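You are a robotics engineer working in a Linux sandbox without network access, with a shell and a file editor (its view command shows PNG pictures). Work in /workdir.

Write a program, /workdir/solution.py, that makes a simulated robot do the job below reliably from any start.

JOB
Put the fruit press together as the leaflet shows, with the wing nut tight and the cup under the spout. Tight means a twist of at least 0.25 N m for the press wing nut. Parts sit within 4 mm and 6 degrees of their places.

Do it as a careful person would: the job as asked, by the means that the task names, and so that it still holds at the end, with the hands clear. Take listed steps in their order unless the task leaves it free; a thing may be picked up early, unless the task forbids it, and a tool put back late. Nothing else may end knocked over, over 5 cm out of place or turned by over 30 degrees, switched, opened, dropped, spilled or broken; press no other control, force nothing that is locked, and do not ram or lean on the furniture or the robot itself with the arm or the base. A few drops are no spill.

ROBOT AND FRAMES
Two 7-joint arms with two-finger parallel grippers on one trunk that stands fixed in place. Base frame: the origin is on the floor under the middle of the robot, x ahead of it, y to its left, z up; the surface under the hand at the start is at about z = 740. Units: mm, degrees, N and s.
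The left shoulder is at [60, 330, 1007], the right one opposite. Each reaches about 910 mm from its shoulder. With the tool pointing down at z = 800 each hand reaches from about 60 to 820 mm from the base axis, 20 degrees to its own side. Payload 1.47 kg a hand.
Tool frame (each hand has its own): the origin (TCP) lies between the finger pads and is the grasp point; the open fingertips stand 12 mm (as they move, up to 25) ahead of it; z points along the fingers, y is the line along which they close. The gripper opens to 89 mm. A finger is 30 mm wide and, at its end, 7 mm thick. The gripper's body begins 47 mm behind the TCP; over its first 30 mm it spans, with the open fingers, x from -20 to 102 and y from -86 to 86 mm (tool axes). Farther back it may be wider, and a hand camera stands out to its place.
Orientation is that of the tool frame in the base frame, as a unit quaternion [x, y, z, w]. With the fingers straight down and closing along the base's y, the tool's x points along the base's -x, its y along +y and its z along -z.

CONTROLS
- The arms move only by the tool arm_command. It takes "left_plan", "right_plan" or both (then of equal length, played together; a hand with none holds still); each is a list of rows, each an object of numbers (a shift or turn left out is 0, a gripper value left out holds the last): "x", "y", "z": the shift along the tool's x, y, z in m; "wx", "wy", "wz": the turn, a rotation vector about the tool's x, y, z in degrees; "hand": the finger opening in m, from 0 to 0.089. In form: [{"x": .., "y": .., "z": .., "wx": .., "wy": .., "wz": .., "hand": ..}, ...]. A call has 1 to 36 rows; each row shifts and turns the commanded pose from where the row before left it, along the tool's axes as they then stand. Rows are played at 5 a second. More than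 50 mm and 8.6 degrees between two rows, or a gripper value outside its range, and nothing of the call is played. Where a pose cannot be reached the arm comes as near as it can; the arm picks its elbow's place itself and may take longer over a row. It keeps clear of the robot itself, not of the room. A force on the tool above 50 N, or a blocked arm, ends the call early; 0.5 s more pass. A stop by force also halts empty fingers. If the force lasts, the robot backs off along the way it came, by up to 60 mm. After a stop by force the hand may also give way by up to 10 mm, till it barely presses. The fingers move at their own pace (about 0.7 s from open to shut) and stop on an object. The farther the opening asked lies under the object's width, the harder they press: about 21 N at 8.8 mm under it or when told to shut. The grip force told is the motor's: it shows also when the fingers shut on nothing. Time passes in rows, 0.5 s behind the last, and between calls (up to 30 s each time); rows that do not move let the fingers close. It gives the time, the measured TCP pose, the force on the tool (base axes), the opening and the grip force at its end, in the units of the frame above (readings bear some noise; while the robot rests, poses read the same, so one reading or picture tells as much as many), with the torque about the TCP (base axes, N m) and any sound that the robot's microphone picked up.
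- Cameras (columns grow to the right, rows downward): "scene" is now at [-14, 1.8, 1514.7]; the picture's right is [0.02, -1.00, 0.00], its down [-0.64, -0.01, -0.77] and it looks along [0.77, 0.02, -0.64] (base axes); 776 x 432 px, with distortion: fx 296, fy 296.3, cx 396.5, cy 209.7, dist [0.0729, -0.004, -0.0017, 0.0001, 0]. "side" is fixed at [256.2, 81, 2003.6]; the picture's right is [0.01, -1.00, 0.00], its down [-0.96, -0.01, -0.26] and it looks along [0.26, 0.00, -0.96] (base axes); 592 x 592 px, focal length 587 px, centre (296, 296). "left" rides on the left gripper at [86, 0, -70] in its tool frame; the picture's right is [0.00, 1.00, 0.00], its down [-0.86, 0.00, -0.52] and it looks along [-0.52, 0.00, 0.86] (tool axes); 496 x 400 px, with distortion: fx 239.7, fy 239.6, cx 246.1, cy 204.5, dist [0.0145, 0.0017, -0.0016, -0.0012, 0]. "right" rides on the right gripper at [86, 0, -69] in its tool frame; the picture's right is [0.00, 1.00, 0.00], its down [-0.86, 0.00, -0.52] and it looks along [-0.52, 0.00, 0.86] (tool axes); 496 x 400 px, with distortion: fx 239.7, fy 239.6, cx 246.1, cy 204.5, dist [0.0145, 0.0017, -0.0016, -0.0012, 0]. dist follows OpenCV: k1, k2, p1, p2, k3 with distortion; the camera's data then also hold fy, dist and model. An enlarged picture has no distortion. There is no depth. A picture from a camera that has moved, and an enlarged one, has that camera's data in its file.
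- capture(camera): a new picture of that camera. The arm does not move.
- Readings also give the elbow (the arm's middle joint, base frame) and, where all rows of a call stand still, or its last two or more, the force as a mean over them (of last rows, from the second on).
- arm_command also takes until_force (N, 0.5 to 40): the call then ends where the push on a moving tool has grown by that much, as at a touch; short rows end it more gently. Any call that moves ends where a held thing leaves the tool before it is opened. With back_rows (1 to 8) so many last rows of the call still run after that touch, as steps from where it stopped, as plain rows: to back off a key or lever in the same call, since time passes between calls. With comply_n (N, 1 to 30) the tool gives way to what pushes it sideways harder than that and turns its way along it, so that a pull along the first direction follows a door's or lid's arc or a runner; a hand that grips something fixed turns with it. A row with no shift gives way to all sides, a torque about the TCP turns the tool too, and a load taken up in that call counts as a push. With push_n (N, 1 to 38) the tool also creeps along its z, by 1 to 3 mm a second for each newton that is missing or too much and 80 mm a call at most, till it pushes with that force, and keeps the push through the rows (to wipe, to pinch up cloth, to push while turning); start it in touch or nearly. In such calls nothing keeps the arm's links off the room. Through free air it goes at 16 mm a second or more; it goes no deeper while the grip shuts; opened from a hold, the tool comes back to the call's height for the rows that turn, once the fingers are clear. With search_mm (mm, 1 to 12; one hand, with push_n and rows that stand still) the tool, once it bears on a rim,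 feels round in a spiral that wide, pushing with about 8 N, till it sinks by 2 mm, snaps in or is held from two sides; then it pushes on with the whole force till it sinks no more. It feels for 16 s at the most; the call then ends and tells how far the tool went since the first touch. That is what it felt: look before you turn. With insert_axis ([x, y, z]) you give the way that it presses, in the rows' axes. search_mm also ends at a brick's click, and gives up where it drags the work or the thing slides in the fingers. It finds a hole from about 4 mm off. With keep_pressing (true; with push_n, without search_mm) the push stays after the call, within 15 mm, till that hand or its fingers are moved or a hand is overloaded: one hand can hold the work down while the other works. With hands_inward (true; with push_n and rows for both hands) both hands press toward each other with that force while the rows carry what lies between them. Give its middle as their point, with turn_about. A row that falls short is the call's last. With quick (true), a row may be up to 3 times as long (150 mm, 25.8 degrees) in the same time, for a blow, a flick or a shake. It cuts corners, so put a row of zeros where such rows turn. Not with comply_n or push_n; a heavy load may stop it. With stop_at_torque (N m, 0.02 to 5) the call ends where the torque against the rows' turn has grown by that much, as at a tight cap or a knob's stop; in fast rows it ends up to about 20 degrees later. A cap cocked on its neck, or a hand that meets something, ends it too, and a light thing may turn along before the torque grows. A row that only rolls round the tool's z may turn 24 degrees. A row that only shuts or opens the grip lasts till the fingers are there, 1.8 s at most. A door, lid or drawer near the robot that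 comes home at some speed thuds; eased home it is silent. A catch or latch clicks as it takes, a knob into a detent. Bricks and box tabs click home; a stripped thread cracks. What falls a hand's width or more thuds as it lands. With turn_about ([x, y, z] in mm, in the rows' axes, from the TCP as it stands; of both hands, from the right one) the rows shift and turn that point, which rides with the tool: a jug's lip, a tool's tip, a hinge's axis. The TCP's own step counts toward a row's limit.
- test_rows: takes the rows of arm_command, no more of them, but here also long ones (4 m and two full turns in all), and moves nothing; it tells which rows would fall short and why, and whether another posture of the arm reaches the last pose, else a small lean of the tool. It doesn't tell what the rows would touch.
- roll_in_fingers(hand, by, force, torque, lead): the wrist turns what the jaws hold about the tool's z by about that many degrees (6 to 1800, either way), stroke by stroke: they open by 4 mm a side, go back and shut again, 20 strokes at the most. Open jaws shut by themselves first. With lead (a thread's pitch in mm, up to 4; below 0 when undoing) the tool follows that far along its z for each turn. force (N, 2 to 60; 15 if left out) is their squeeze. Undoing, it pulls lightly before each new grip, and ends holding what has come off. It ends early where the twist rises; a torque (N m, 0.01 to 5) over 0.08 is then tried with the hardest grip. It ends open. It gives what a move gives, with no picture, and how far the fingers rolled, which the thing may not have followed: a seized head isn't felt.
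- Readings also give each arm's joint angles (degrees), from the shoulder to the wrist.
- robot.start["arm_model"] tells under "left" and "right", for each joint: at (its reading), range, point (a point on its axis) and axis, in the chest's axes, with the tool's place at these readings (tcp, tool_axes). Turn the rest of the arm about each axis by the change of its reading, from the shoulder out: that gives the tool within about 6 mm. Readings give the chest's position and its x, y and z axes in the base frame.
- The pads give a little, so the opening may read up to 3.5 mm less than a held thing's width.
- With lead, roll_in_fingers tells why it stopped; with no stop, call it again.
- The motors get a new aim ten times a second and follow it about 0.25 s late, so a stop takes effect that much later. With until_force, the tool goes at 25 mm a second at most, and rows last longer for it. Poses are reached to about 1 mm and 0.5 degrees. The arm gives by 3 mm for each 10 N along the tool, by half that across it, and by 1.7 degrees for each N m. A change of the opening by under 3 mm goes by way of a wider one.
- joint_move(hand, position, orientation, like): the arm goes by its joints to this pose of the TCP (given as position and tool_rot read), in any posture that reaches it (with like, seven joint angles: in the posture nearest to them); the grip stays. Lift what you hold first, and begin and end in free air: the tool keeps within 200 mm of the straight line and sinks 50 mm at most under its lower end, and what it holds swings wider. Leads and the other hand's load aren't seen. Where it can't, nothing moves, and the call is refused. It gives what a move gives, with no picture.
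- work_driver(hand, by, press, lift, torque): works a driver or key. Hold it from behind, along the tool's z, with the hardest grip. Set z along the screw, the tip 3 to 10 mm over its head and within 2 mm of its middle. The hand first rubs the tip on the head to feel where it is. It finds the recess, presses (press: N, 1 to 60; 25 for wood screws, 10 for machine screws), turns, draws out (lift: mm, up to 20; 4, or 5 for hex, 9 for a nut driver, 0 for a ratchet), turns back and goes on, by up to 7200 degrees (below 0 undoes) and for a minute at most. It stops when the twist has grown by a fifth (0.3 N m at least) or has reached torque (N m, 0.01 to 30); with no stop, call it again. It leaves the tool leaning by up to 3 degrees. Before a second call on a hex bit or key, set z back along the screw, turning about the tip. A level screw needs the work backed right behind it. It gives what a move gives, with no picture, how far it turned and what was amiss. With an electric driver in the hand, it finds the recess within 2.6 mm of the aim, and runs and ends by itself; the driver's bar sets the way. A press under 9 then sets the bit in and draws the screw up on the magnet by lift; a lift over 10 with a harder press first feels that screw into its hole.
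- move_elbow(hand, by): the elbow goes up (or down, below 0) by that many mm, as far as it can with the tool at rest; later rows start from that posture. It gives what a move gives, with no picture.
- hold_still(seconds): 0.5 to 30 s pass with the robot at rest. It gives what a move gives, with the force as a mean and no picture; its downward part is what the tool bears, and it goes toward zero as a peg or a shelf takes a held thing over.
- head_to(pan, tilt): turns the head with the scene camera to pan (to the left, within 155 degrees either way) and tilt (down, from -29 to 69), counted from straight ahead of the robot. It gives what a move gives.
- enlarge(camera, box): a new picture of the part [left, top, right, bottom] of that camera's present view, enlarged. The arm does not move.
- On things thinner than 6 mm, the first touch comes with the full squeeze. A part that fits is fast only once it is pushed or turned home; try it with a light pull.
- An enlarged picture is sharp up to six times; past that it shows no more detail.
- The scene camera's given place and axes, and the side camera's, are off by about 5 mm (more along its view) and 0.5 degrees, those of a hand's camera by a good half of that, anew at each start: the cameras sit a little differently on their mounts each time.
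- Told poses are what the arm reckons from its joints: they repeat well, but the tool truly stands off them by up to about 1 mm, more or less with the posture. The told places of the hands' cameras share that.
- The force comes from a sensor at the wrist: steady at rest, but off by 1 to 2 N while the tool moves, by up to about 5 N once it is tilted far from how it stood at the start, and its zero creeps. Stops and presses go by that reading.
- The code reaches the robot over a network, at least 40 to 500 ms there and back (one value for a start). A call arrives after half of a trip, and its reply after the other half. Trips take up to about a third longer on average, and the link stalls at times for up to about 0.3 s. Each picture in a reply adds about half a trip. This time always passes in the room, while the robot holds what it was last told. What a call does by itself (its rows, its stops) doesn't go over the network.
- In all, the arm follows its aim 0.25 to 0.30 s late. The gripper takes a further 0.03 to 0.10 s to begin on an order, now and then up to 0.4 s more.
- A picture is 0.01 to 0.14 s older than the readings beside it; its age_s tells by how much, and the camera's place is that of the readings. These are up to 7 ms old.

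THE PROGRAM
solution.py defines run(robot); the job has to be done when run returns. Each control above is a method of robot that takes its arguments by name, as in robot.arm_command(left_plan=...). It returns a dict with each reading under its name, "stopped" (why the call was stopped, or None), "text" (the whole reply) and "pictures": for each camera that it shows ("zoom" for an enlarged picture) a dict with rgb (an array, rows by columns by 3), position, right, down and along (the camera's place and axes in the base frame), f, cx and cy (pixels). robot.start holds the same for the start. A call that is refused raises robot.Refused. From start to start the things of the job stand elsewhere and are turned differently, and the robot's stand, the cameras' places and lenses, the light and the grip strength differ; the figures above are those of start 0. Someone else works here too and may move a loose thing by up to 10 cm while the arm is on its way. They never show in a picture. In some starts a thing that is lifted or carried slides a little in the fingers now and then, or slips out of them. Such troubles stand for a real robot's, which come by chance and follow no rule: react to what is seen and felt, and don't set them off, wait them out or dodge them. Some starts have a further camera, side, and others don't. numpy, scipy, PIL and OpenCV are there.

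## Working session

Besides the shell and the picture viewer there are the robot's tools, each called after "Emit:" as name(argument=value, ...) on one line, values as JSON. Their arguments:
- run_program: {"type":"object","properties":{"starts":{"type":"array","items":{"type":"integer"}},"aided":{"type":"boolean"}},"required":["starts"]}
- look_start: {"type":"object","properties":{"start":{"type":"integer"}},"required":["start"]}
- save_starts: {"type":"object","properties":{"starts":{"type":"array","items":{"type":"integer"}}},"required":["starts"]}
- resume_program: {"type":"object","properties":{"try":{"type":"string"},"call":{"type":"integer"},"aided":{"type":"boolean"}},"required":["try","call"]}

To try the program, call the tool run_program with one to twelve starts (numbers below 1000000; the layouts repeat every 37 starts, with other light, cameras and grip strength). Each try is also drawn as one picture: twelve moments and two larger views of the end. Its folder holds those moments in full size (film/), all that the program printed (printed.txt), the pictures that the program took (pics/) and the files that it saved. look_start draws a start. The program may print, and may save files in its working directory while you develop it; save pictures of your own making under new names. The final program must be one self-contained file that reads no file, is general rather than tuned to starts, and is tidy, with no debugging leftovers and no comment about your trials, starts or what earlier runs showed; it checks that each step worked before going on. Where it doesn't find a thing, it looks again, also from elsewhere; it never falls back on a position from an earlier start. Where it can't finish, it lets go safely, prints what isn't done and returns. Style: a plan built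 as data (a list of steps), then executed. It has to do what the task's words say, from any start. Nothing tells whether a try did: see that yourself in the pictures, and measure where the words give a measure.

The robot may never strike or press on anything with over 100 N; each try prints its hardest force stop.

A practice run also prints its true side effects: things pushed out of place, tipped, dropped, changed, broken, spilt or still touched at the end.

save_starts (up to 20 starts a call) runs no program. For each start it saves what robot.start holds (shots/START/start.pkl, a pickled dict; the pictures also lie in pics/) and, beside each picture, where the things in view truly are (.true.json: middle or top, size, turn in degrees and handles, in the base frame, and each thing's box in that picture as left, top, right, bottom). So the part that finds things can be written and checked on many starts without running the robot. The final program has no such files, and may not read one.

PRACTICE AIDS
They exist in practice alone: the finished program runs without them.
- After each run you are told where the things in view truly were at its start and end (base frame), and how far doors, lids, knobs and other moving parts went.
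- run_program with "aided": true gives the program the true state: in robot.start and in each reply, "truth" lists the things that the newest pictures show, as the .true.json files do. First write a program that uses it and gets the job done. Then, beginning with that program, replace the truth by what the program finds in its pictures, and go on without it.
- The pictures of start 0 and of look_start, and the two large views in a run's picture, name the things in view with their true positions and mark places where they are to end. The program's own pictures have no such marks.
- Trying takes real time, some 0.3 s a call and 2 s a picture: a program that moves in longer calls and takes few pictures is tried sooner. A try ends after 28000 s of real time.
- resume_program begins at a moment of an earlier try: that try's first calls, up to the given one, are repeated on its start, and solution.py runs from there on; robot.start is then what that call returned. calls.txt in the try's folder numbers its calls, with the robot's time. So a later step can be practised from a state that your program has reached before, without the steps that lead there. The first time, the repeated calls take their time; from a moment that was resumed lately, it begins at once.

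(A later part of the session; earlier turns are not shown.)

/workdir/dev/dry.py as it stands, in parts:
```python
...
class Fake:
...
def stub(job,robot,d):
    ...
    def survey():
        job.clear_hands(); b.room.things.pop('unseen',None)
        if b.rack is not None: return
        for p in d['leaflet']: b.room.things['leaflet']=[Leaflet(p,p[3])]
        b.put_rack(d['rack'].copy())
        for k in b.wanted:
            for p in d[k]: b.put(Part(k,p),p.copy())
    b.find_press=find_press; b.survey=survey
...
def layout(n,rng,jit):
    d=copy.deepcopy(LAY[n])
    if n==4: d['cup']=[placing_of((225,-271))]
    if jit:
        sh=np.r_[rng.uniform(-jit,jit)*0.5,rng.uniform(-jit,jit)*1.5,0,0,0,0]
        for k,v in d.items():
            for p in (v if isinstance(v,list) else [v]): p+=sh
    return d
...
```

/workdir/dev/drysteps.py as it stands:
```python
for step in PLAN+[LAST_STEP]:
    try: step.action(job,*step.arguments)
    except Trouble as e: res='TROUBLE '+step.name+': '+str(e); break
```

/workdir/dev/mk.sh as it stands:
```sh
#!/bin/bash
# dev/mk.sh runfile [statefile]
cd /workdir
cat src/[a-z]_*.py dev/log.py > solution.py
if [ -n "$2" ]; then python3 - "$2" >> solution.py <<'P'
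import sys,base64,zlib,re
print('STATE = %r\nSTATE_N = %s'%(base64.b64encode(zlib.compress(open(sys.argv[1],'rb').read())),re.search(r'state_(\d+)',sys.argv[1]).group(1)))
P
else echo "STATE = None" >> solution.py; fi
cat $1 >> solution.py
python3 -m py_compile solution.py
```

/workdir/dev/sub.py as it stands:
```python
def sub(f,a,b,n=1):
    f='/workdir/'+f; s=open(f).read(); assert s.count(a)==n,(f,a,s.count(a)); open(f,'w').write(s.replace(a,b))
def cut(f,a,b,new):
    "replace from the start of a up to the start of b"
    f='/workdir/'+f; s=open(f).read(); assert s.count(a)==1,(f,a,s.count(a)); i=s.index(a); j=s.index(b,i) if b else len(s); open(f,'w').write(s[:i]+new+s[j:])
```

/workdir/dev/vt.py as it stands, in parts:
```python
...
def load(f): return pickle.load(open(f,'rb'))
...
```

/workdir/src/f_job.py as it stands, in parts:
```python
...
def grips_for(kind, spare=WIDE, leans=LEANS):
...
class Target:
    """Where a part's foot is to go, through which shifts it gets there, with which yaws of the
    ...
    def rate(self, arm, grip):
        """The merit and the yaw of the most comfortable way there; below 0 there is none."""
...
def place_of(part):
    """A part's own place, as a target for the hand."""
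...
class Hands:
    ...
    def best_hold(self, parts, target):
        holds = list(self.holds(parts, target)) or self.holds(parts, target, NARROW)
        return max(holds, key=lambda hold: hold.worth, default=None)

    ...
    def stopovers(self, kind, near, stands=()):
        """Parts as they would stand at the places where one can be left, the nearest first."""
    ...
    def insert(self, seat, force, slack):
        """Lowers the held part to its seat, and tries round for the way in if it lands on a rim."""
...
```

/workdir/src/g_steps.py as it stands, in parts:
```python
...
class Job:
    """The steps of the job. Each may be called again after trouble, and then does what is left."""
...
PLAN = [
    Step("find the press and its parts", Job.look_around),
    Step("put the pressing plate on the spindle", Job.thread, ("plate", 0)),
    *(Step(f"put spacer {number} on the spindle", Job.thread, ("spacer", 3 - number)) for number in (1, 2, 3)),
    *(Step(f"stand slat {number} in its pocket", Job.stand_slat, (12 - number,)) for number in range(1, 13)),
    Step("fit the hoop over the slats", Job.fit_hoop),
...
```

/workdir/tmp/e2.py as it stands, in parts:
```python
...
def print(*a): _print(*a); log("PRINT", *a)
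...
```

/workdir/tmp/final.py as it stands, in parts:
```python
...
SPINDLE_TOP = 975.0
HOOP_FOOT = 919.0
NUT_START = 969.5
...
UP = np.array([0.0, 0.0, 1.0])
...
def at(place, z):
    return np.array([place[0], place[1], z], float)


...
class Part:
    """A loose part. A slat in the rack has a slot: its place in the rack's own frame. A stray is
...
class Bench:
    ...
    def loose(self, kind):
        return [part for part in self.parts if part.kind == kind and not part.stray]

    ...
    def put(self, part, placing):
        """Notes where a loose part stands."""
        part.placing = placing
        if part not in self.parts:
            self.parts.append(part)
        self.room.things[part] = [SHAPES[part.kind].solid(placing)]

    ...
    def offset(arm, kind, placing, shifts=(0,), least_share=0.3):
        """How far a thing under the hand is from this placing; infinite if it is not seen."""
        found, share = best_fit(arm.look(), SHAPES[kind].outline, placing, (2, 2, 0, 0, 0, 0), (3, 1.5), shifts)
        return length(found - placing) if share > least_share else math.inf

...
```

```bash
cd /workdir; cat > tmp/dbg.py <<'P'
import sys
src=open('/workdir/dev/dry.py').read().split("if __name__")[0]
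exec(src)
order={10:[0,2,4,6,7,8,10],7:[0,2,4,6,7]}
want=int(sys.argv[1])
rng=np.random.default_rng(3)
for n in order[want]: d=layout(n,rng,15)
robot=Fake(n); job=robot.job=Job(robot); stub(job,robot,d)
for step in PLAN:
    try: step.action(job,*step.arguments)
    except Trouble as e: print('TROUBLE',step.name,e); break
b=job.bench
for a in b.arms: a.look=None; a.search=None; del a.look, a.search, a.route
del b.find_press,b.survey,b.spot_rack,b.inspect, job.hands.take, job.hands.set_down
robot.job=None; robot.start.pop('pictures')
b.link.robot=None
pickle.dump(job,open(f'/workdir/tmp/dry{want}.pkl','wb'))
P
export OMP_NUM_THREADS=1; python3 tmp/dbg.py 7 & python3 tmp/dbg.py 10; wait; cat dev/lib.py
```

```text
TROUBLE fit the hoop over the slats no hand can bring the hoop to the press
TROUBLE start the wing nut no hand can bring the nut to the press
import glob as _g, pickle, sys, json
for _f in sorted(_g.glob('/workdir/src/[a-z]_*.py')): exec(compile(open(_f).read(), _f, 'exec'))
sys.path.insert(0,'/workdir/dev')
from vt import sheet
np.set_printoptions(suppress=True, linewidth=200, precision=2)
def LV(f, mount=None):
    p=pickle.load(open(f,'rb')); v=View(p,mount); v.rgb=p['rgb']; v.p=p; return v
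def draw(v, edges, k=1, col=(0,255,0)):
    im=(255*(v.rgb[:,:,::-1]/255.)**0.7).astype('u1'); im=cv2.resize(im,None,fx=k,fy=k,interpolation=cv2.INTER_CUBIC)
    for u in v.project(edges[:,:3]):
        if np.abs(u).max()<3000: cv2.circle(im,(int(round(((u[0]+.5)*k-.5)*16)),int(round(((u[1]+.5)*k-.5)*16))),14,col,-1,cv2.LINE_AA,4)
    return im
```

```bash
cd /workdir; cat > tmp/dbg2.py <<'P'
exec(open('/workdir/dev/lib.py').read())
import time
job=pickle.load(open('/workdir/tmp/dry10.pkl','rb')); b=job.bench; H=job.hands
print([(p.kind,p.placing.round()) for p in b.parts]); print(np.min(b.on_table,0),np.max(b.on_table,0))
press=b.press
t=Target(at(press, HOOP_FOOT), [(SPINDLE_TOP + 16 - HOOP_FOOT) * UP], ignore=("spindle", "stack", "basket"), most_lean=5)
part=b.loose('hoop')[0]
for arm in b.arms:
    for g in grips_for('hoop'):
        print(arm.side,g.lean,g.offset.round(),np.round(t.rate(arm,g)),np.round(place_of(part).rate(arm,g)))
so=H.stopovers('hoop',(part.placing[:2]+press[:2])/2-(100,0))
for s in so: print(s.placing[:2].round(), bool(H.best_hold([part],place_of(s))), bool(H.best_hold([s],t)))
job=pickle.load(open('/workdir/tmp/dry7.pkl','rb')); b=job.bench; H=job.hands; press=b.press
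t=Target(at(press, NUT_START), [18 * UP], ignore=("spindle", "stack"), turn=-130)
part=b.loose('nut')[0]
print([(p.kind,p.placing.round()) for p in b.parts]); print(np.min(b.on_table,0),np.max(b.on_table,0))
for arm in b.arms:
    for g in grips_for('nut'):
        print(arm.side,g.lean,g.offset.round(),np.round(t.rate(arm,g)),np.round(place_of(part).rate(arm,g)))
P
python3 tmp/dbg2.py
```

```text
[('hoop', array([823., -89., 740.,   0.,   0.,   0.])), ('washer', array([505., 404., 740.,   0.,   0.,   0.])), ('nut', array([441., 491., 740., 100.,   0.,   0.])), ('cup', array([450., -96., 740.,   0.,   0.,   0.]))]
[575.98 413.37] [728.94 608.11]
left 0 [ 0. 70. 27.] [ 35. -10.] [-81.  60.]
left 0 [  0. -70.  27.] [ 35. -10.] [ -81. -120.]
left -12 [ 2. 70. 29.] [-inf   0.] [-65.  30.]
left -12 [  2. -70.  29.] [-inf   0.] [-66. -80.]
left -25 [ 0. 70. 31.] [-inf   0.] [-30.  10.]
left -25 [  0. -70.  31.] [-inf   0.] [-30. -70.]
left -38 [-6. 70. 31.] [-inf   0.] [5. 0.]
left -38 [ -6. -70.  31.] [-inf   0.] [  5. -60.]
left 20 [-3. 70. 31.] [-inf   0.] [-45. 110.]
left 20 [ -3. -70.  31.] [-inf   0.] [ -45. -170.]
left 32 [ 3. 70. 31.] [-inf   0.] [-10. 120.]
left 32 [  3. -70.  31.] [-inf   0.] [ -10. -180.]
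left 40 [ 7. 70. 31.] [-inf   0.] [  9. 120.]
left 40 [  7. -70.  31.] [-inf   0.] [   9. -180.]
right 0 [ 0. 70. 27.] [ 11. 140.] [-11. 110.]
right 0 [  0. -70.  27.] [ 11. -40.] [-11. -70.]
right -12 [ 2. 70. 29.] [-inf   0.] [ 5. 70.]
right -12 [  2. -70.  29.] [-inf   0.] [  5. -40.]
right -25 [ 0. 70. 31.] [-inf   0.] [35. 60.]
right -25 [  0. -70.  31.] [-inf   0.] [ 35. -30.]
right -38 [-6. 70. 31.] [-inf   0.] [35. 70.]
right -38 [ -6. -70.  31.] [-inf   0.] [ 35. -40.]
right 20 [-3. 70. 31.] [-inf   0.] [ 25. 150.]
right 20 [ -3. -70.  31.] [-inf   0.] [  25. -120.]
right 32 [ 3. 70. 31.] [-inf   0.] [ 35. 140.]
right 32 [  3. -70.  31.] [-inf   0.] [  35. -110.]
right 40 [ 7. 70. 31.] [-inf   0.] [ 35. 140.]
right 40 [  7. -70.  31.] [-inf   0.] [  35. -100.]
[('nut', array([672., 300., 740., 150.,   0.,   0.])), ('cup', array([ 455., -357.,  740.,    0.,    0.,    0.]))]
[559.65  24.28] [700.89 210.95]
left 0 [ 0.  0. 28.] [-92.   0.] [ 35. -30.]
left -12 [ 2.  0. 31.] [-72.  20.] [ 19. -30.]
left -25 [ 0.  0. 32.] [-52.  30.] [  5. 150.]
left -38 [-6.  0. 32.] [-32.  30.] [-51. 150.]
left 20 [-3.  0. 32.] [-110. -120.] [ 27. -30.]
left 32 [ 3.  0. 32.] [-130. -120.] [-18. 150.]
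left 40 [ 7.  0. 32.] [-147. -110.] [-60. -30.]
right 0 [ 0.  0. 28.] [27. 80.] [-159.  150.]
right -12 [ 2.  0. 31.] [35. 80.] [-148.  -30.]
right -25 [ 0.  0. 32.] [35. 80.] [-139.  -30.]
right -38 [-6.  0. 32.] [ 15. 110.] [-135.  -30.]
right 20 [-3.  0. 32.] [-30. 190.] [-142.  150.]
right 32 [ 3.  0. 32.] [-67. -40.] [-136.  150.]
right 40 [ 7.  0. 32.] [-89. -30.] [-134.  150.]
```

```bash
cd /workdir; python3 - <<'P'
import sys; sys.path.insert(0,'dev')
from sub import sub
sub('dev/dry.py',"for p in d[k]: b.put(Part(k,p),p.copy())","for p in d[k]: b.put(Part(k,p),p.copy()); b.on_table.append(p[:2].copy())")
P
export OMP_NUM_THREADS=1 OPENBLAS_NUM_THREADS=1; (python3 tmp/dbg.py 7; python3 dev/dry.py 5 20 18 16) > tmp/d1.txt 2>&1 & (python3 tmp/dbg.py 10; python3 dev/dry.py 5 20 19 9) > tmp/d2.txt 2>&1; wait; cat tmp/d1.txt tmp/d2.txt
```

```text
18 [678.  53.] ok sim790 calls340 pics52 cpu50 [2. 7.] plR+40 spR+40 spR+40 spR-25 R-25 R40 L L L-12 L-25 L-38 L20 L-12 L L L hoR+0 waL-12 nuL-12 cuL+20
16 [493. 195.] ok sim756 calls320 pics52 cpu61 [13.  6.] plR+40 spR+40 spL+40 spL+0 L L L L L L L L L L L L hoR+0 waL+0 nuL+20 cuL+20
19 [523. 202.] ok sim742 calls316 pics52 cpu61 [9. 5.] plR+40 spR+40 spL+40 spL+0 L L L L L L L L L L L L hoL+0 waL+20 nuL+20 cuL+20
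9 [674. -14.] ok sim838 calls362 pics53 cpu45 [-32.   7.] plR+40 spR+40 spR+40 spR-12 R32 L-38 L L L-12 L-25 L > R-38 L-38 L-12 L-12 L L20 hoR+0 waL+20 nuL-25 cuR+20
```

```bash
cd /workdir; dev/mk.sh dev/e.py; cat dev/log.py | head -80; cat dev/r.sh dev/f.sh
```

```text
# ======== dev only
import pickle as _pk, time as _tm
_logf = open('log.txt', 'w', buffering=1)
def log(*a): _logf.write(" ".join(map(str, a)) + "\n")
_call = Link.call
LAST = [None]
def _logged(self, control, **a):
    r = _call(self, control, **a)
    Link.n = getattr(Link, "n", 0) + 1; LAST[0] = r
    for k, p in r.get("pictures", {}).items():
        q = dict(p); q["cam"] = a.get("camera"); q["truth"] = r.get("truth"); q["readings"] = {k: v for k, v in self.readings.items() if k not in ("pictures", "text", "truth", "arm_model")}
        _pk.dump(q, open("p%03d.pkl" % Link.n, "wb"))
    if control == "arm_command":
        h = "left" if "left_plan" in a else "right"
        e = Rotation.from_quat(r[h + "_tool_rot"]).as_euler("ZYX", degrees=True); e[2] = wrap(e[2] - 180)
        extra = [l for l in r["text"].split("\n") if not l.startswith(("left_", "right_", "time_s", "chest", "head", "stopped in")) and "joints allow" not in l]
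        if abs(e[1]) + abs(e[2]) > 42: extra.append(np.round(r[h + "_joint angles"]).astype(int).tolist())
        log("  #%d t%.0f %s n%d %s p%s e%s F%s M%s w%s %s %s" % (Link.n, r["time_s"], h[0], len(a[h + "_plan"]), {k[:7]: v for k, v in a.items() if "plan" not in k and k != "insert_axis"} or "", r[h + "_position"], e.round(1), r[h + "_force"], r[h + "_moment"], r[h + "_grip_width"], (r["stopped"] or "").replace("the force on the tool changed by as much as was asked; the commanded pose now", "TOUCH@").split("@")[0].replace("stopped in ", "").replace(" (right hand)", "").replace(" (left hand)", "")[:200], extra or ""))
    else:
        log("  #%d %s %s" % (Link.n, control, {k: np.round(v).tolist() if k in ("position", "pan") else v for k, v in a.items() if k not in ("orientation", "like")}), *([r["stopped"]] if r.get("stopped") else []))
    return r
Link.call = _logged
np.set_printoptions(suppress=True, linewidth=200, precision=2)
import sys as _sys, types as _ty, io as _io, base64 as _b64, zlib as _zl, traceback as _tb
def _register():
    m = _ty.ModuleType("sol"); m.__dict__.update(globals()); _sys.modules["sol"] = m
    for v in list(globals().values()):
        if isinstance(v, type) and v.__module__ in (__name__, "builtins", "sol") and v.__name__ in globals() and getattr(v, "__qualname__", "") not in dir(__builtins__) and not v.__module__.startswith(("scipy", "coll")):
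            try: v.__module__ = "sol"
            except TypeError: pass
def save_state(job):
    _register(); link = job.bench.link; robot, readings = link.robot, link.readings; link.robot = link.readings = None
    ims = [a.lens.image for a in job.bench.arms]
    for a in job.bench.arms: a.lens.image = None
    try: _pk.dump(job, open("state_%d.pkl" % Link.n, "wb"))
    finally: link.robot, link.readings = robot, readings
    log("STATE", Link.n)
def load_state(robot):
    _register(); job = _pk.loads(_zl.decompress(_b64.b64decode(STATE))); Link.n = STATE_N
    job.bench.link.robot, job.bench.link.readings = robot, robot.start
    for a in job.bench.arms: log("resumed off", (a.pose - a.aim).round(1)); a.aim = a.pose
    return job
def truth(job, *names):
    for t in job.bench.link.readings.get("truth", []):
        if any(n in t.get("name", "") for n in names): log("   truth", t)
_fit, _best_fit = fit, best_fit
def best_fit(view, outline, guess, *a):
    global fit
    keep, fit = fit, _fit
    r = _best_fit(view, outline, guess, *a); fit = keep
    log("   fit", outline.__name__, r[0][:6].round(1), "moved", (r[0] - guess)[:4].round(1), "share %.2f" % r[1]); return r
def fit(views, outline, guess, *a, **k):
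    r = _fit(views, outline, guess, *a, **k); log("   fit", outline.__name__, r[0][:6].round(1), "moved", (r[0] - guess)[:4].round(1), "share %.2f" % r[1]); return r
_bfit = Body.fit
def _body_fit(self, views, guess):
    global fit
    keep, fit = fit, _fit
    p, sh = _bfit(self, views, guess); fit = keep; c = p[:3] + turn_of(p) @ UP * self.edges[:, 2].max() / 2
    t = min(LAST[0].get("truth") or [dict(centre=(0, 0, 0), name="", tilt=0)], key=lambda t: length(t["centre"] - c))
    log("   STRAY #%d" % Link.n, guess.round(1).tolist(), "->", p.round(1), "share %.2f tilt %.0f" % (sh, length(upright(p)[1])), "| truth", t["name"], (c - t["centre"]).round(1), t["tilt"]); return p, sh
Body.fit = _body_fit
_take = Hands.take
def _logged_take(self, hold, *a):
    if hold.part.stray: log("   RESCUE", hold.arm.side, hold.grip, "worth %.0f" % hold.worth); save_state(JOB[0]) if "JOB" in globals() else None
    return _take(self, hold, *a)
Hands.take = _logged_take
#!/bin/bash
for d in "$@"; do echo $d; grep -E "DROP|STRAY|RESCUE|PRINT|TROUBLE|RESULT|CRASH" $d/log.txt | grep -v "held thing left" | sed -e 's/STRAY \(#[0-9]*\) \[[^]]*\] ->/S \1/' -e 's/Grip(offset=array([^)]*), //' -e 's/, spare.*)//' -e 's/np.float64(\([0-9]*\)[.0-9]*)/\1/' -e 's/| truth press slat/|/' -e 's/\([0-9]\)\.[0-9]\? /\1 /g' -e 's/share //' | /workdir/dev/f.sh 130; done
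#!/bin/bash
sed -e "s/{'camera': '\([a-z]*\)'.*/\1/" -e 's/  */ /g' -e 's/_outline//' -e "s/{'until_f': \([0-9]*\)}/u\1/" -e 's/; the commanded.*//' -e "s/{'stop_at': 0.3}/T/" -e 's/the torque grew by the amount asked/TQ/' | cut -c1-${1:-150}
```

Emit:
run_program(starts=[20,21,22,23,24,25,26], aided=false)

```text
start 20: the program ran to its end; ended at 800 s after 335 calls; force stops 0; side effects: none; picture: runs/038_start20/film.png
truly, at the start (base frame, mm): fruit press base middle [410.0, 223.0, 857.0], turned -90.0 degrees; press slat middle [368.0, 618.0, 803.0], turned -91.0 degrees; press slat middle [367.0, 558.0, 803.0], turned -91.0 degrees; press slat middle [365.0, 498.0, 803.0], turned -91.0 degrees; press slat middle [364.0, 438.0, 803.0], turned -91.0 degrees; press slat middle [434.0, 616.0, 803.0], turned -91.0 degrees; press slat middle [433.0, 556.0, 803.0], turned -91.0 degrees; press slat middle [431.0, 496.0, 803.0], turned -91.0 degrees; press slat middle [430.0, 436.0, 803.0], turned -91.0 degrees; press slat middle [500.0, 614.0, 803.0], turned -91.0 degrees; press slat middle [499.0, 554.0, 803.0], turned -91.0 degrees; press slat middle [497.0, 494.0, 803.0], turned -91.0 degrees; press slat middle [496.0, 434.0, 803.0], turned -91.0 degrees; pressing plate middle [408.0, -230.0, 760.0], turned 94.0 degrees; spacer block middle [249.0, 142.0, 755.0], turned 22.0 degrees; spacer block middle [354.0, 3.0, 755.0], turned -154.0 degrees
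truly, at the end (base frame, mm): fruit press base middle [410.0, 222.0, 857.0], turned -90.0 degrees; press slat middle [445.0, 321.0, 873.0], turned 150.0 degrees; press slat middle [470.0, 225.0, 873.0], turned -120.0 degrees; press slat middle [445.0, 200.0, 873.0], turned -150.0 degrees; press slat middle [410.0, 190.0, 873.0], turned -180.0 degrees; press slat middle [340.0, 260.0, 873.0], turned 90.0 degrees; press slat middle [410.0, 330.0, 873.0], turned 180.0 degrees; press slat middle [471.0, 295.0, 873.0], turned 120.0 degrees; press slat middle [480.0, 260.0, 873.0], turned 90.0 degrees; press slat middle [376.0, 199.0, 873.0], turned 150.0 degrees; press slat middle [349.0, 225.0, 873.0], turned 120.0 degrees; press slat middle [349.0, 295.0, 873.0], turned -120.0 degrees; press slat middle [374.0, 321.0, 873.0], turned -150.0 degrees; pressing plate middle [411.0, 260.0, 836.0], turned 14.0 degrees; spacer block middle [411.0, 260.0, 871.0], turned 122.0 degrees; spacer block middle [409.0, 260.0, 901.0], turned 176.0 degrees

start 21: the program ran to its end; ended at 930 s after 401 calls; force stops 0; side effects: none; picture: runs/038_start21/film.png
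truly, at the start (base frame, mm): fruit press base middle [625.0, 136.0, 857.0], turned -97.0 degrees; press slat middle [540.0, 554.0, 803.0], turned -84.0 degrees; press slat middle [546.0, 494.0, 803.0], turned -84.0 degrees; press slat middle [553.0, 435.0, 803.0], turned -84.0 degrees; press slat middle [559.0, 375.0, 803.0], turned -84.0 degrees; press slat middle [606.0, 561.0, 803.0], turned -84.0 degrees; press slat middle [612.0, 501.0, 803.0], turned -84.0 degrees; press slat middle [618.0, 442.0, 803.0], turned -84.0 degrees; press slat middle [625.0, 382.0, 803.0], turned -84.0 degrees; press slat middle [671.0, 568.0, 803.0], turned -84.0 degrees; press slat middle [678.0, 508.0, 803.0], turned -84.0 degrees; press slat middle [684.0, 449.0, 803.0], turned -84.0 degrees; press slat middle [690.0, 389.0, 803.0], turned -84.0 degrees; pressing plate middle [484.0, -218.0, 760.0], turned -130.0 degrees; spacer block middle [455.0, -27.0, 755.0], turned -77.0 degrees; spacer block middle [615.0, -87.0, 755.0], turned -118.0 degrees
truly, at the end (base frame, mm): fruit press base middle [625.0, 136.0, 857.0], turned -97.0 degrees; press slat middle [699.0, 165.0, 873.0], turned 83.0 degrees; press slat middle [685.0, 132.0, 873.0], turned -127.0 degrees; press slat middle [657.0, 109.0, 873.0], turned -157.0 degrees; press slat middle [621.0, 104.0, 873.0], turned -7.0 degrees; press slat middle [602.0, 238.0, 873.0], turned -157.0 degrees; press slat middle [638.0, 243.0, 873.0], turned 173.0 degrees; press slat middle [671.0, 230.0, 873.0], turned 143.0 degrees; press slat middle [694.0, 201.0, 873.0], turned -67.0 degrees; press slat middle [587.0, 118.0, 873.0], turned 143.0 degrees; press slat middle [565.0, 146.0, 873.0], turned 113.0 degrees; press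 slat middle [560.0, 182.0, 873.0], turned 83.0 degrees; press slat middle [574.0, 216.0, 873.0], turned 53.0 degrees; pressing plate middle [630.0, 173.0, 836.0], turned 40.0 degrees; spacer block middle [629.0, 173.0, 871.0], turned 164.0 degrees; spacer block middle [629.0, 173.0, 901.0], turned -78.0 degrees
put spacer 2 on the spindle: the right hand has no clear way to [ 624.  174. 1021.  180.   40.    0.]
put the washer on the spindle: the left hand did not arrive: stopped in row 3 (left hand): the held thing left the tool; the commanded pose is now the measured one

start 22: the program ran to its end; ended at 1913 s after 988 calls; force stops 0; side effects: none; picture: runs/038_start22/film.png
truly, at the start (base frame, mm): fruit press base middle [393.0, 120.0, 857.0], turned -87.0 degrees; press slat middle [365.0, 498.0, 803.0], turned -74.0 degrees; press slat middle [381.0, 440.0, 803.0], turned -74.0 degrees; press slat middle [398.0, 383.0, 803.0], turned -74.0 degrees; press slat middle [415.0, 325.0, 803.0], turned -74.0 degrees; press slat middle [428.0, 516.0, 803.0], turned -74.0 degrees; press slat middle [445.0, 459.0, 803.0], turned -74.0 degrees; press slat middle [462.0, 401.0, 803.0], turned -74.0 degrees; press slat middle [478.0, 343.0, 803.0], turned -74.0 degrees; press slat middle [492.0, 535.0, 803.0], turned -74.0 degrees; press slat middle [508.0, 477.0, 803.0], turned -74.0 degrees; press slat middle [525.0, 419.0, 803.0], turned -74.0 degrees; press slat middle [542.0, 362.0, 803.0], turned -74.0 degrees; pressing plate middle [279.0, -345.0, 760.0], turned 17.0 degrees; spacer block middle [223.0, 133.0, 755.0], turned -140.0 degrees; spacer block middle [655.0, -102.0, 755.0], turned -67.0 degrees
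truly, at the end (base frame, mm): fruit press base middle [393.0, 120.0, 857.0], turned -87.0 degrees; press slat middle [365.0, 498.0, 803.0], turned -74.0 degrees; press slat middle [381.0, 440.0, 803.0], turned -74.0 degrees; press slat middle [398.0, 383.0, 803.0], turned -74.0 degrees; press slat middle [415.0, 325.0, 803.0], turned -74.0 degrees; press slat middle [428.0, 516.0, 803.0], turned -74.0 degrees; press slat middle [445.0, 459.0, 803.0], turned -74.0 degrees; press slat middle [462.0, 401.0, 803.0], turned -74.0 degrees; press slat middle [478.0, 343.0, 803.0], turned -74.0 degrees; press slat middle [492.0, 535.0, 803.0], turned -74.0 degrees; press slat middle [508.0, 477.0, 803.0], turned -74.0 degrees; press slat middle [525.0, 419.0, 803.0], turned -74.0 degrees; press slat middle [542.0, 362.0, 803.0], turned -74.0 degrees; pressing plate middle [279.0, -345.0, 760.0], turned 17.0 degrees; spacer block middle [223.0, 133.0, 755.0], turned -140.0 degrees; spacer block middle [655.0, -102.0, 755.0], turned -67.0 degrees
find the press and its parts: not in sight: nut
find the press and its parts: not in sight: nut
find the press and its parts: not in sight: nut
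find the press and its parts: not in sight: nut
find the press and its parts: not in sight: nut
find the press and its parts: not in sight: nut
find the press and its parts: not in sight: nut
find the press and its parts: not in sight: nut
find the press and its parts: not in sight: nut
find the press and its parts: not in sight: nut
GAVE UP find the press and its parts

start 23: the program ran to its end; ended at 1169 s after 445 calls; force stops 0; side effects: none; picture: runs/038_start23/film.png
truly, at the start (base frame, mm): fruit press base middle [597.0, -45.0, 857.0], turned -180.0 degrees; press slat middle [525.0, 362.0, 803.0], turned -91.0 degrees; press slat middle [524.0, 302.0, 803.0], turned -91.0 degrees; press slat middle [523.0, 242.0, 803.0], turned -91.0 degrees; press slat middle [522.0, 182.0, 803.0], turned -91.0 degrees; press slat middle [591.0, 360.0, 803.0], turned -91.0 degrees; press slat middle [590.0, 300.0, 803.0], turned -91.0 degrees; press slat middle [589.0, 241.0, 803.0], turned -91.0 degrees; press slat middle [588.0, 181.0, 803.0], turned -91.0 degrees; press slat middle [657.0, 359.0, 803.0], turned -91.0 degrees; press slat middle [656.0, 299.0, 803.0], turned -91.0 degrees; press slat middle [655.0, 239.0, 803.0], turned -91.0 degrees; press slat middle [654.0, 179.0, 803.0], turned -91.0 degrees; pressing plate middle [437.0, -388.0, 760.0], turned 0.0 degrees; spacer block middle [440.0, -229.0, 755.0], turned 179.0 degrees; spacer block middle [397.0, -57.0, 755.0], turned 131.0 degrees
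truly, at the end (base frame, mm): fruit press base middle [597.0, -45.0, 857.0], turned -180.0 degrees; press slat middle [575.0, -80.0, 873.0], turned 120.0 degrees; press slat middle [565.0, -46.0, 873.0], turned -90.0 degrees; press slat middle [600.0, -105.0, 873.0], turned -30.0 degrees; press slat middle [695.0, -80.0, 873.0], turned -120.0 degrees; press slat middle [696.0, -10.0, 873.0], turned -60.0 degrees; press slat middle [635.0, -114.0, 873.0], turned -180.0 degrees; press slat middle [704.0, -45.0, 873.0], turned -90.0 degrees; press slat middle [669.0, -105.0, 873.0], turned -150.0 degrees; press slat middle [635.0, 25.0, 873.0], turned -180.0 degrees; press slat middle [670.0, 16.0, 873.0], turned -30.0 degrees; press slat middle [600.0, 16.0, 873.0], turned 30.0 degrees; press slat middle [574.0, -10.0, 873.0], turned -120.0 degrees; pressing plate middle [635.0, -45.0, 836.0], turned -60.0 degrees; spacer block middle [634.0, -46.0, 871.0], turned 100.0 degrees; spacer block middle [634.0, -44.0, 901.0], turned 3.0 degrees
put spacer 1 on the spindle: the spacer has been moved
put spacer 2 on the spindle: the right hand did not arrive: stopped in row 12 (right hand): the held thing left the tool; the commanded pose is now the measured one
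stand slat 3 in its pocket: the left hand did not arrive: stopped in row 14 (left hand): the held thing left the tool; the commanded pose is now the measured one

start 24: the program ran to its end; ended at 892 s after 382 calls; force stops 0; side effects: none; picture: runs/038_start24/film.png
truly, at the start (base frame, mm): fruit press base middle [467.0, -262.0, 857.0], turned 100.0 degrees; press slat middle [369.0, 125.0, 803.0], turned -90.0 degrees; press slat middle [369.0, 65.0, 803.0], turned -90.0 degrees; press slat middle [369.0, 5.0, 803.0], turned -90.0 degrees; press slat middle [369.0, -55.0, 803.0], turned -90.0 degrees; press slat middle [435.0, 125.0, 803.0], turned -90.0 degrees; press slat middle [435.0, 65.0, 803.0], turned -90.0 degrees; press slat middle [435.0, 5.0, 803.0], turned -90.0 degrees; press slat middle [435.0, -55.0, 803.0], turned -90.0 degrees; press slat middle [501.0, 125.0, 803.0], turned -90.0 degrees; press slat middle [501.0, 65.0, 803.0], turned -90.0 degrees; press slat middle [501.0, 5.0, 803.0], turned -90.0 degrees; press slat middle [501.0, -55.0, 803.0], turned -90.0 degrees; pressing plate middle [370.0, -725.0, 760.0], turned -156.0 degrees; spacer block middle [271.0, -222.0, 755.0], turned -88.0 degrees; spacer block middle [408.0, -531.0, 755.0], turned 82.0 degrees
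truly, at the end (base frame, mm): fruit press base middle [467.0, -262.0, 857.0], turned 100.0 degrees; press slat middle [520.0, -352.0, 873.0], turned -140.0 degrees; press slat middle [405.0, -312.0, 873.0], turned 100.0 degrees; press slat middle [429.0, -245.0, 873.0], turned -140.0 degrees; press slat middle [462.0, -230.0, 873.0], turned -170.0 degrees; press slat middle [543.0, -287.0, 873.0], turned 100.0 degrees; press slat middle [487.0, -368.0, 873.0], turned -170.0 degrees; press slat middle [421.0, -345.0, 873.0], turned 130.0 degrees; press slat middle [408.0, -275.0, 873.0], turned -110.0 degrees; press slat middle [498.0, -234.0, 873.0], turned 160.0 degrees; press slat middle [528.0, -254.0, 873.0], turned 130.0 degrees; press slat middle [540.0, -322.0, 873.0], turned -110.0 degrees; press slat middle [451.0, -365.0, 873.0], turned 160.0 degrees; pressing plate middle [473.0, -299.0, 836.0], turned -116.0 degrees; spacer block middle [475.0, -299.0, 901.0], turned -148.0 degrees; spacer block middle [475.0, -299.0, 931.0], turned -128.0 degrees
put the pressing plate on the spindle: the plate has been moved
stand slat 1 in its pocket: the slat is not where it was

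start 25: the program ran to its end; ended at 797 s after 344 calls; force stops 0; side effects: none; picture: runs/038_start25/film.png
truly, at the start (base frame, mm): fruit press base middle [535.0, -117.0, 857.0], turned -177.0 degrees; press slat middle [469.0, 225.0, 803.0], turned -90.0 degrees; press slat middle [469.0, 165.0, 803.0], turned -90.0 degrees; press slat middle [469.0, 105.0, 803.0], turned -90.0 degrees; press slat middle [469.0, 45.0, 803.0], turned -90.0 degrees; press slat middle [535.0, 225.0, 803.0], turned -90.0 degrees; press slat middle [535.0, 165.0, 803.0], turned -90.0 degrees; press slat middle [535.0, 105.0, 803.0], turned -90.0 degrees; press slat middle [535.0, 45.0, 803.0], turned -90.0 degrees; press slat middle [601.0, 225.0, 803.0], turned -90.0 degrees; press slat middle [601.0, 165.0, 803.0], turned -90.0 degrees; press slat middle [601.0, 105.0, 803.0], turned -90.0 degrees; press slat middle [601.0, 45.0, 803.0], turned -90.0 degrees; pressing plate middle [394.0, -585.0, 760.0], turned 107.0 degrees; spacer block middle [545.0, -293.0, 755.0], turned -95.0 degrees; spacer block middle [454.0, -381.0, 755.0], turned 90.0 degrees
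truly, at the end (base frame, mm): fruit press base middle [535.0, -117.0, 857.0], turned -177.0 degrees; press slat middle [503.0, -118.0, 873.0], turned -87.0 degrees; press slat middle [514.0, -153.0, 873.0], turned -57.0 degrees; press slat middle [540.0, -177.0, 873.0], turned -27.0 degrees; press slat middle [576.0, -185.0, 873.0], turned -177.0 degrees; press slat middle [631.0, -77.0, 873.0], turned -57.0 degrees; press slat middle [604.0, -53.0, 873.0], turned -27.0 degrees; press slat middle [635.0, -147.0, 873.0], turned -117.0 degrees; press slat middle [611.0, -174.0, 873.0], turned -147.0 degrees; press slat middle [569.0, -45.0, 873.0], turned 3.0 degrees; press slat middle [534.0, -56.0, 873.0], turned 33.0 degrees; press slat middle [510.0, -83.0, 873.0], turned -117.0 degrees; press slat middle [643.0, -112.0, 873.0], turned -87.0 degrees; pressing plate middle [572.0, -115.0, 836.0], turned 97.0 degrees; spacer block middle [572.0, -115.0, 901.0], turned -94.0 degrees; spacer block middle [572.0, -115.0, 871.0], turned 52.0 degrees

start 26: the program ran to its end; ended at 1015 s after 407 calls; force stops 0; side effects: none; picture: runs/038_start26/film.png
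truly, at the start (base frame, mm): fruit press base middle [417.0, -58.0, 857.0], turned 81.0 degrees; press slat middle [378.0, 351.0, 803.0], turned -80.0 degrees; press slat middle [388.0, 292.0, 803.0], turned -80.0 degrees; press slat middle [398.0, 233.0, 803.0], turned -80.0 degrees; press slat middle [408.0, 174.0, 803.0], turned -80.0 degrees; press slat middle [443.0, 362.0, 803.0], turned -80.0 degrees; press slat middle [453.0, 303.0, 803.0], turned -80.0 degrees; press slat middle [463.0, 244.0, 803.0], turned -80.0 degrees; press slat middle [473.0, 185.0, 803.0], turned -80.0 degrees; press slat middle [508.0, 373.0, 803.0], turned -80.0 degrees; press slat middle [518.0, 314.0, 803.0], turned -80.0 degrees; press slat middle [528.0, 255.0, 803.0], turned -80.0 degrees; press slat middle [538.0, 196.0, 803.0], turned -80.0 degrees; pressing plate middle [273.0, -483.0, 760.0], turned -86.0 degrees; spacer block middle [463.0, -265.0, 755.0], turned 173.0 degrees; spacer block middle [428.0, -529.0, 755.0], turned 64.0 degrees
truly, at the end (base frame, mm): fruit press base middle [417.0, -58.0, 857.0], turned 81.0 degrees; press slat middle [423.0, -26.0, 873.0], turned -9.0 degrees; press slat middle [387.0, -29.0, 873.0], turned 21.0 degrees; press slat middle [357.0, -51.0, 873.0], turned -129.0 degrees; press slat middle [343.0, -84.0, 873.0], turned -98.0 degrees; press slat middle [347.0, -121.0, 873.0], turned -69.0 degrees; press slat middle [368.0, -150.0, 873.0], turned -39.0 degrees; press slat middle [402.0, -164.0, 873.0], turned -9.0 degrees; press slat middle [438.0, -159.0, 873.0], turned 21.0 degrees; press slat middle [466.0, -139.0, 873.0], turned -129.0 degrees; press slat middle [481.0, -106.0, 873.0], turned -99.0 degrees; press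 slat middle [477.0, -70.0, 873.0], turned -69.0 degrees; press slat middle [456.0, -40.0, 873.0], turned -39.0 degrees; pressing plate middle [412.0, -96.0, 836.0], turned -16.0 degrees; spacer block middle [412.0, -95.0, 901.0], turned -127.0 degrees; spacer block middle [413.0, -95.0, 931.0], turned 4.0 degrees
start the wing nut: the left hand did not arrive: stopped in row 13 (left hand): the held thing left the tool; the commanded pose is now the measured one
```

```bash
cd /workdir; dev/r.sh runs/038_start2[0-6]; ls runs/038_start22 | head -30; grep -n "#" runs/038_start22/log.txt | head -120 | dev/f.sh 120 | grep -v " t[0-9]" | head -90
```

```text
runs/038_start20
 S #232 [411 260 919 -0 -0 0.1] 0.96 tilt 0 | truth [411 260 926.4] 0
runs/038_start21
PRINT put spacer 2 on the spindle: the right hand has no clear way to [ 624 174 1021 180 40 0.]
 S #270 [630 173 918 -0 0 -0.3] 0.83 tilt 0 | truth [630 173 925.8] 0
 S #294 [438 154 738 154 -2 1.6] 0.86 tilt 3 | truth [438 154 744.9] 0
runs/038_start22
PRINT find the press and its parts: not in sight: nut
PRINT find the press and its parts: not in sight: nut
PRINT find the press and its parts: not in sight: nut
PRINT find the press and its parts: not in sight: nut
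PRINT find the press and its parts: not in sight: nut
PRINT find the press and its parts: not in sight: nut
PRINT find the press and its parts: not in sight: nut
PRINT find the press and its parts: not in sight: nut
PRINT find the press and its parts: not in sight: nut
PRINT find the press and its parts: not in sight: nut
PRINT GAVE UP find the press and its parts
runs/038_start23
PRINT put spacer 1 on the spindle: the spacer has been moved
 S #85 [ 443 -52 750 -140 19 15.5] 0.88 tilt 25 | truth [437 -52 764.2] 0
 RESCUE right lean=-12, width=52, low=4, skew=0 worth -1
 S #179 [454 134 744 86 -0 90.1] 0.97 tilt 90 | truth [511 131 744.7] 0
 RESCUE right lean=52, width=29, low=78, skew=90 worth -6
 S #339 [635 -43 919 0 -0 0.4] 0.94 tilt 1 | truth [635 -43 926.4] 0
runs/038_start24
PRINT put the pressing plate on the spindle: the plate has been moved
PRINT stand slat 1 in its pocket: the slat is not where it was
 S #282 [ 475 -299 918 0 -0 -0.1] 0.95 tilt 0 | truth [ 475 -299 926.1] 0
runs/038_start25
 S #238 [ 574 -116 919 -0 -0 -0.3] 0.93 tilt 0 | truth [ 574 -116 926.4] 0
runs/038_start26
 S #259 [411 -96 919 -0 0 0.2] 0.91 tilt 0 | truth [411 -96 926.4] 0
 S #309 [280 241 741 -31 -0 -0.7] 0.87 tilt 1 | truth [280 242 756.9] 0
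calls.txt
film
film.png
log.txt
p006.pkl
p007.pkl
p011.pkl
p013.pkl
p016.pkl
p021.pkl
p023.pkl
p025.pkl
p029.pkl
p030.pkl
p031.pkl
p034.pkl
p036.pkl
p038.pkl
p040.pkl
p043.pkl
p048.pkl
p051.pkl
p056.pkl
p058.pkl
p060.pkl
p062.pkl
p067.pkl
p069.pkl
p073.pkl
p074.pkl
3: #2 joint_move {'hand': 'left', 'position': [187.0, 602.0, 1200.0]}
5: #4 joint_move {'hand': 'right', 'position': [355.0, -382.0, 1200.0]}
6: #5 head_to {'pan': 0.0, 'tilt': 55.0}
7: #6 capture scene
8: #7 enlarge scene
9: #8 joint_move {'hand': 'right', 'position': [332.0, -457.0, 1200.0]}
10: #9 joint_move {'hand': 'left', 'position': [394.0, 170.0, 1130.0]}
12: #11 enlarge left
14: #13 enlarge left
16: #15 move_elbow {'hand': 'left', 'by': 200.0}
17: #16 enlarge left
25: #18 joint_move {'hand': 'left', 'position': [187.0, 602.0, 1200.0]}
26: #19 joint_move {'hand': 'right', 'position': [352.0, 100.0, 1130.0]}
28: #21 enlarge right
30: #23 enlarge right
32: #25 enlarge right
40: #27 joint_move {'hand': 'right', 'position': [332.0, -457.0, 1200.0]}
41: #28 head_to {'pan': 22.0, 'tilt': 55.0}
42: #29 capture scene
43: #30 enlarge scene
44: #31 enlarge scene
45: #32 joint_move {'hand': 'left', 'position': [341.0, 435.0, 1130.0]}
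47: #34 capture left
49: #36 enlarge left
52: #38 capture left
54: #40 enlarge left
57: #42 move_elbow {'hand': 'left', 'by': 200.0}
58: #43 capture left
60: #45 joint_move {'hand': 'left', 'position': [187.0, 602.0, 1200.0]}
61: #46 joint_move {'hand': 'right', 'position': [242.0, -82.0, 1130.0]}
63: #48 capture right
65: #50 move_elbow {'hand': 'right', 'by': 200.0}
66: #51 capture right
68: #53 joint_move {'hand': 'right', 'position': [332.0, -457.0, 1200.0]}
69: #54 joint_move {'hand': 'left', 'position': [552.0, 398.0, 1130.0]}
71: #56 capture left
73: #58 capture left
75: #60 enlarge left
77: #62 capture left
79: #64 joint_move {'hand': 'left', 'position': [187.0, 602.0, 1200.0]}
80: #65 joint_move {'hand': 'right', 'position': [524.0, -96.0, 1130.0]}
82: #67 capture right
84: #69 capture right
87: #71 joint_move {'hand': 'right', 'position': [332.0, -457.0, 1200.0]}
88: #72 head_to {'pan': 22.0, 'tilt': 55.0}
89: #73 capture scene
90: #74 enlarge scene
91: #75 enlarge scene
92: #76 joint_move {'hand': 'left', 'position': [341.0, 435.0, 1130.0]}
94: #78 capture left
96: #80 enlarge left
99: #82 capture left
101: #84 enlarge left
104: #86 move_elbow {'hand': 'left', 'by': 200.0}
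105: #87 capture left
107: #89 joint_move {'hand': 'left', 'position': [187.0, 602.0, 1200.0]}
108: #90 joint_move {'hand': 'right', 'position': [242.0, -82.0, 1130.0]}
110: #92 capture right
112: #94 move_elbow {'hand': 'right', 'by': 200.0}
113: #95 capture right
115: #97 joint_move {'hand': 'right', 'position': [332.0, -457.0, 1200.0]}
116: #98 joint_move {'hand': 'left', 'position': [552.0, 398.0, 1130.0]}
118: #100 capture left
120: #102 capture left
122: #104 enlarge left
124: #106 capture left
126: #108 joint_move {'hand': 'left', 'position': [187.0, 602.0, 1200.0]}
127: #109 joint_move {'hand': 'right', 'position': [524.0, -96.0, 1130.0]}
129: #111 capture right
131: #113 capture right
134: #115 joint_move {'hand': 'right', 'position': [332.0, -457.0, 1200.0]}
135: #116 head_to {'pan': 0.0, 'tilt': 55.0}
136: #117 capture scene
137: #118 enlarge scene
138: #119 joint_move {'hand': 'left', 'position': [396.0, 158.0, 1130.0]}
```

View /workdir/runs/038_start22/film.png

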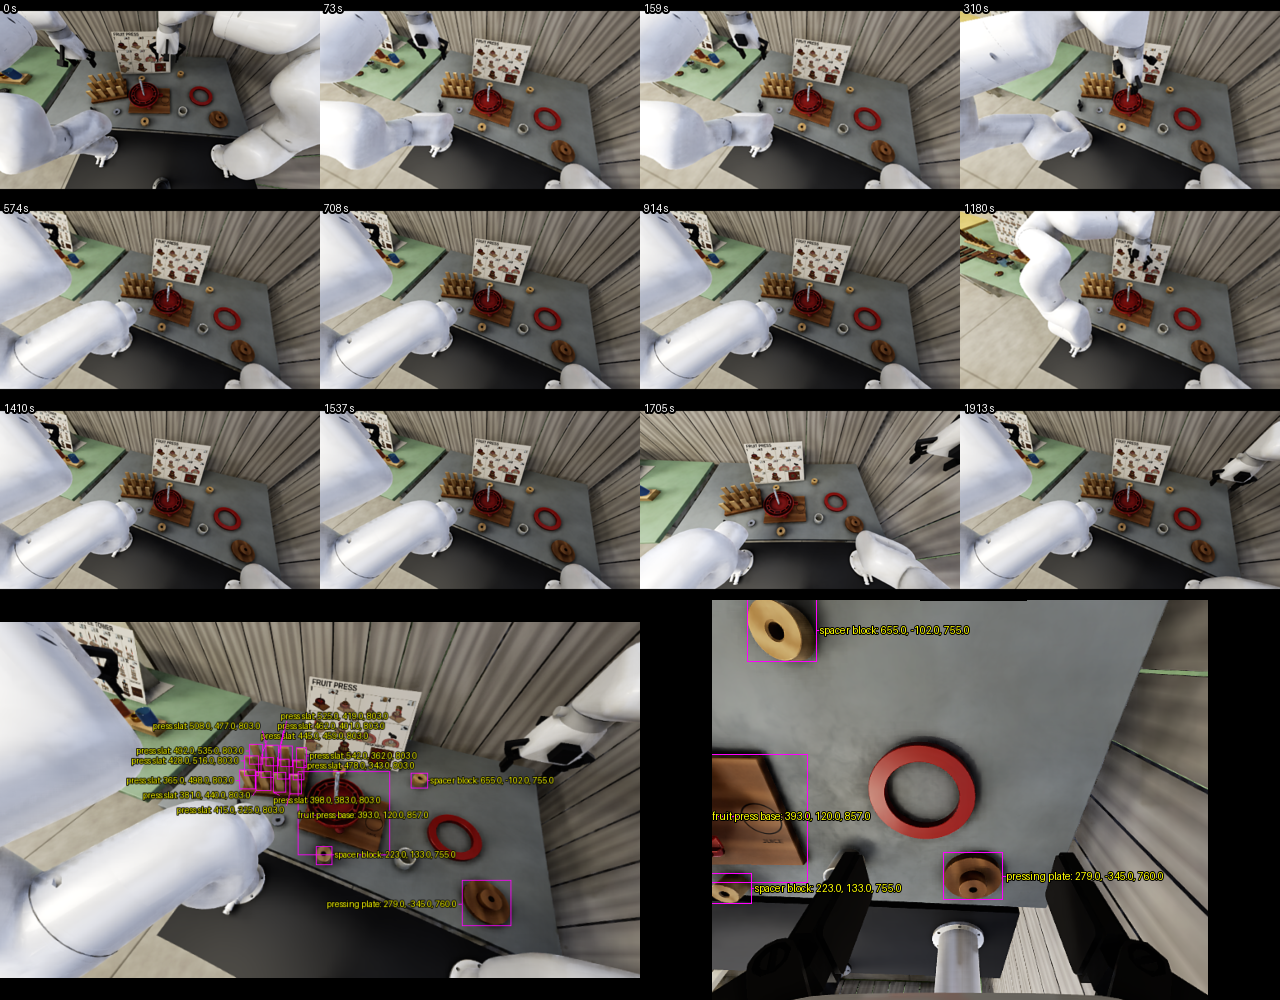

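```bash
cd /workdir; sed -n 41,82p runs/038_start22/log.txt | dev/f.sh 140; cat dev/pk.py; python3 dev/pk.py runs/038_start22 3 1 30 34 36 38 40 43
```

```text
 #28 head_to {'pan': 22.0, 'tilt': 55.0}
 #29 capture scene
 #30 enlarge scene
 #31 enlarge scene
 #32 joint_move {'hand': 'left', 'position': [341.0, 435.0, 1130.0]}
 #33 t75 l n5 p[241.9, 397.5, 1010.0] e[20.4 -0.1 -0. ] F[0.1, -0.1, 0.0] M[0.01, 0.01, -0.01] w88.7 
 #34 capture left
 #35 t78 l n5 p[263.9, 479.1, 918.1] e[35.9 0.2 -0.2] F[0.1, -0.1, 0.0] M[0.01, 0.0, -0.01] w88.7 
 #36 enlarge left
 fit nut [263.3 476.7 740. 30.1 0. 0. ] moved [-0.5 0.8 0. 0.1] share 0.28
 #37 t81 l n6 p[240.6, 618.0, 1009.7] e[57.9 0. -0.3] F[-0.1, -0.3, 0.0] M[0.05, -0.02, 0.0] w88.7 
 #38 capture left
 #39 t84 l n6 p[262.6, 480.2, 917.7] e[36.8 0.1 0.4] F[-0.1, 0.0, 0.0] M[0.0, -0.02, -0.02] w88.7 
 #40 enlarge left
 fit nut [263.2 476.9 740. 29.6 0. 0. ] moved [-0.6 1. 0. -0.4] share 0.35
 #41 t88 l n12 p[241.3, 157.7, 1009.8] e[-43.7 0.1 0.2] F[-0.1, 0.1, 0.2] M[-0.01, -0.02, -0.01] w88.7 
 #42 move_elbow {'hand': 'left', 'by': 200.0}
 #43 capture left
 #44 t92 l n5 p[278.0, 123.6, 1130.0] e[-43.5 0.1 0.1] F[0.0, 0.1, -0.1] M[-0.01, -0.01, 0.0] w88.7 
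 #45 joint_move {'hand': 'left', 'position': [187.0, 602.0, 1200.0]}
 #46 joint_move {'hand': 'right', 'position': [242.0, -82.0, 1130.0]}
 #47 t99 r n4 p[241.4, -82.2, 1009.8] e[53.7 0.2 0.1] F[-0.2, -0.2, -0.2] M[0.02, -0.01, 0.01] w88.7 
 #48 capture right
 #49 t102 r n7 p[241.1, -302.0, 1009.1] e[ 8.8 -0.2 0.1] F[-0.1, -0.7, 0.3] M[0.09, 0.0, 0.02] w88.7 
 #50 move_elbow {'hand': 'right', 'by': 200.0}
 #51 capture right
 #52 t106 r n6 p[358.0, -284.6, 1129.7] e[ 8.8 0.2 -0.1] F[-0.4, -0.1, 0.0] M[0.01, -0.05, 0.01] w88.7 
 #53 joint_move {'hand': 'right', 'position': [332.0, -457.0, 1200.0]}
 #54 joint_move {'hand': 'left', 'position': [552.0, 398.0, 1130.0]}
 #55 t114 l n5 p[551.6, 397.4, 1010.7] e[ 8. -0. 0.1] F[0.0, 0.0, -0.2] M[0.01, -0.02, -0.01] w88.7 
 #56 capture left
 #57 t117 l n7 p[552.4, 617.8, 1009.4] e[30.3 0.1 -0.3] F[0.1, -0.1, -0.2] M[0.03, -0.01, -0.01] w88.7 
 #58 capture left
 #59 t120 l n8 p[439.2, 787.3, 877.8] e[50.1 0.1 0.2] F[0.0, 0.1, 0.0] M[0.01, -0.01, -0.01] w88.7 
 #60 enlarge left
 #61 t126 l n18 p[552.3, 157.3, 1009.3] e[-19.2 0. 0.2] F[-0.1, 0.0, 0.0] M[0.01, 0.0, 0.0] w88.7 
 #62 capture left
 #63 t128 l n5 p[550.5, 158.4, 1130.2] e[-19.2 0. 0.2] F[0.1, 0.0, 0.3] M[0.01, 0.01, 0.0] w88.7 
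 #64 joint_move {'hand': 'left', 'position': [187.0, 602.0, 1200.0]}
 #65 joint_move {'hand': 'right', 'position': [524.0, -96.0, 1130.0]}
 #66 t136 r n5 p[551.4, -82.3, 1010.4] e[26.6 -0.1 -0.1] F[-0.4, 0.1, -0.2] M[-0.03, -0.04, 0.0] w88.7 
 #67 capture right
# python3 dev/pk.py run cols scale n n n -> tmp/s.png
import sys,pickle,cv2,numpy as np
d=sys.argv[1]; cols=int(sys.argv[2]); sc=float(sys.argv[3]); ims=[]
for n in sys.argv[4:]:
    im=pickle.load(open('%s/p%03d.pkl'%(d,int(n)),'rb'))['rgb'][...,::-1]; im=(255*(im/255.)**0.75).astype('u1')
    im=cv2.resize(im,(int(496*sc),int(400*sc))); cv2.putText(im,n,(4,16),0,0.55,(0,255,0),2); ims.append(im)
while len(ims)%cols: ims.append(0*ims[0])
cv2.imwrite('/workdir/tmp/s.png',np.vstack([np.hstack(ims[k:k+cols]) for k in range(0,len(ims),cols)]))
```

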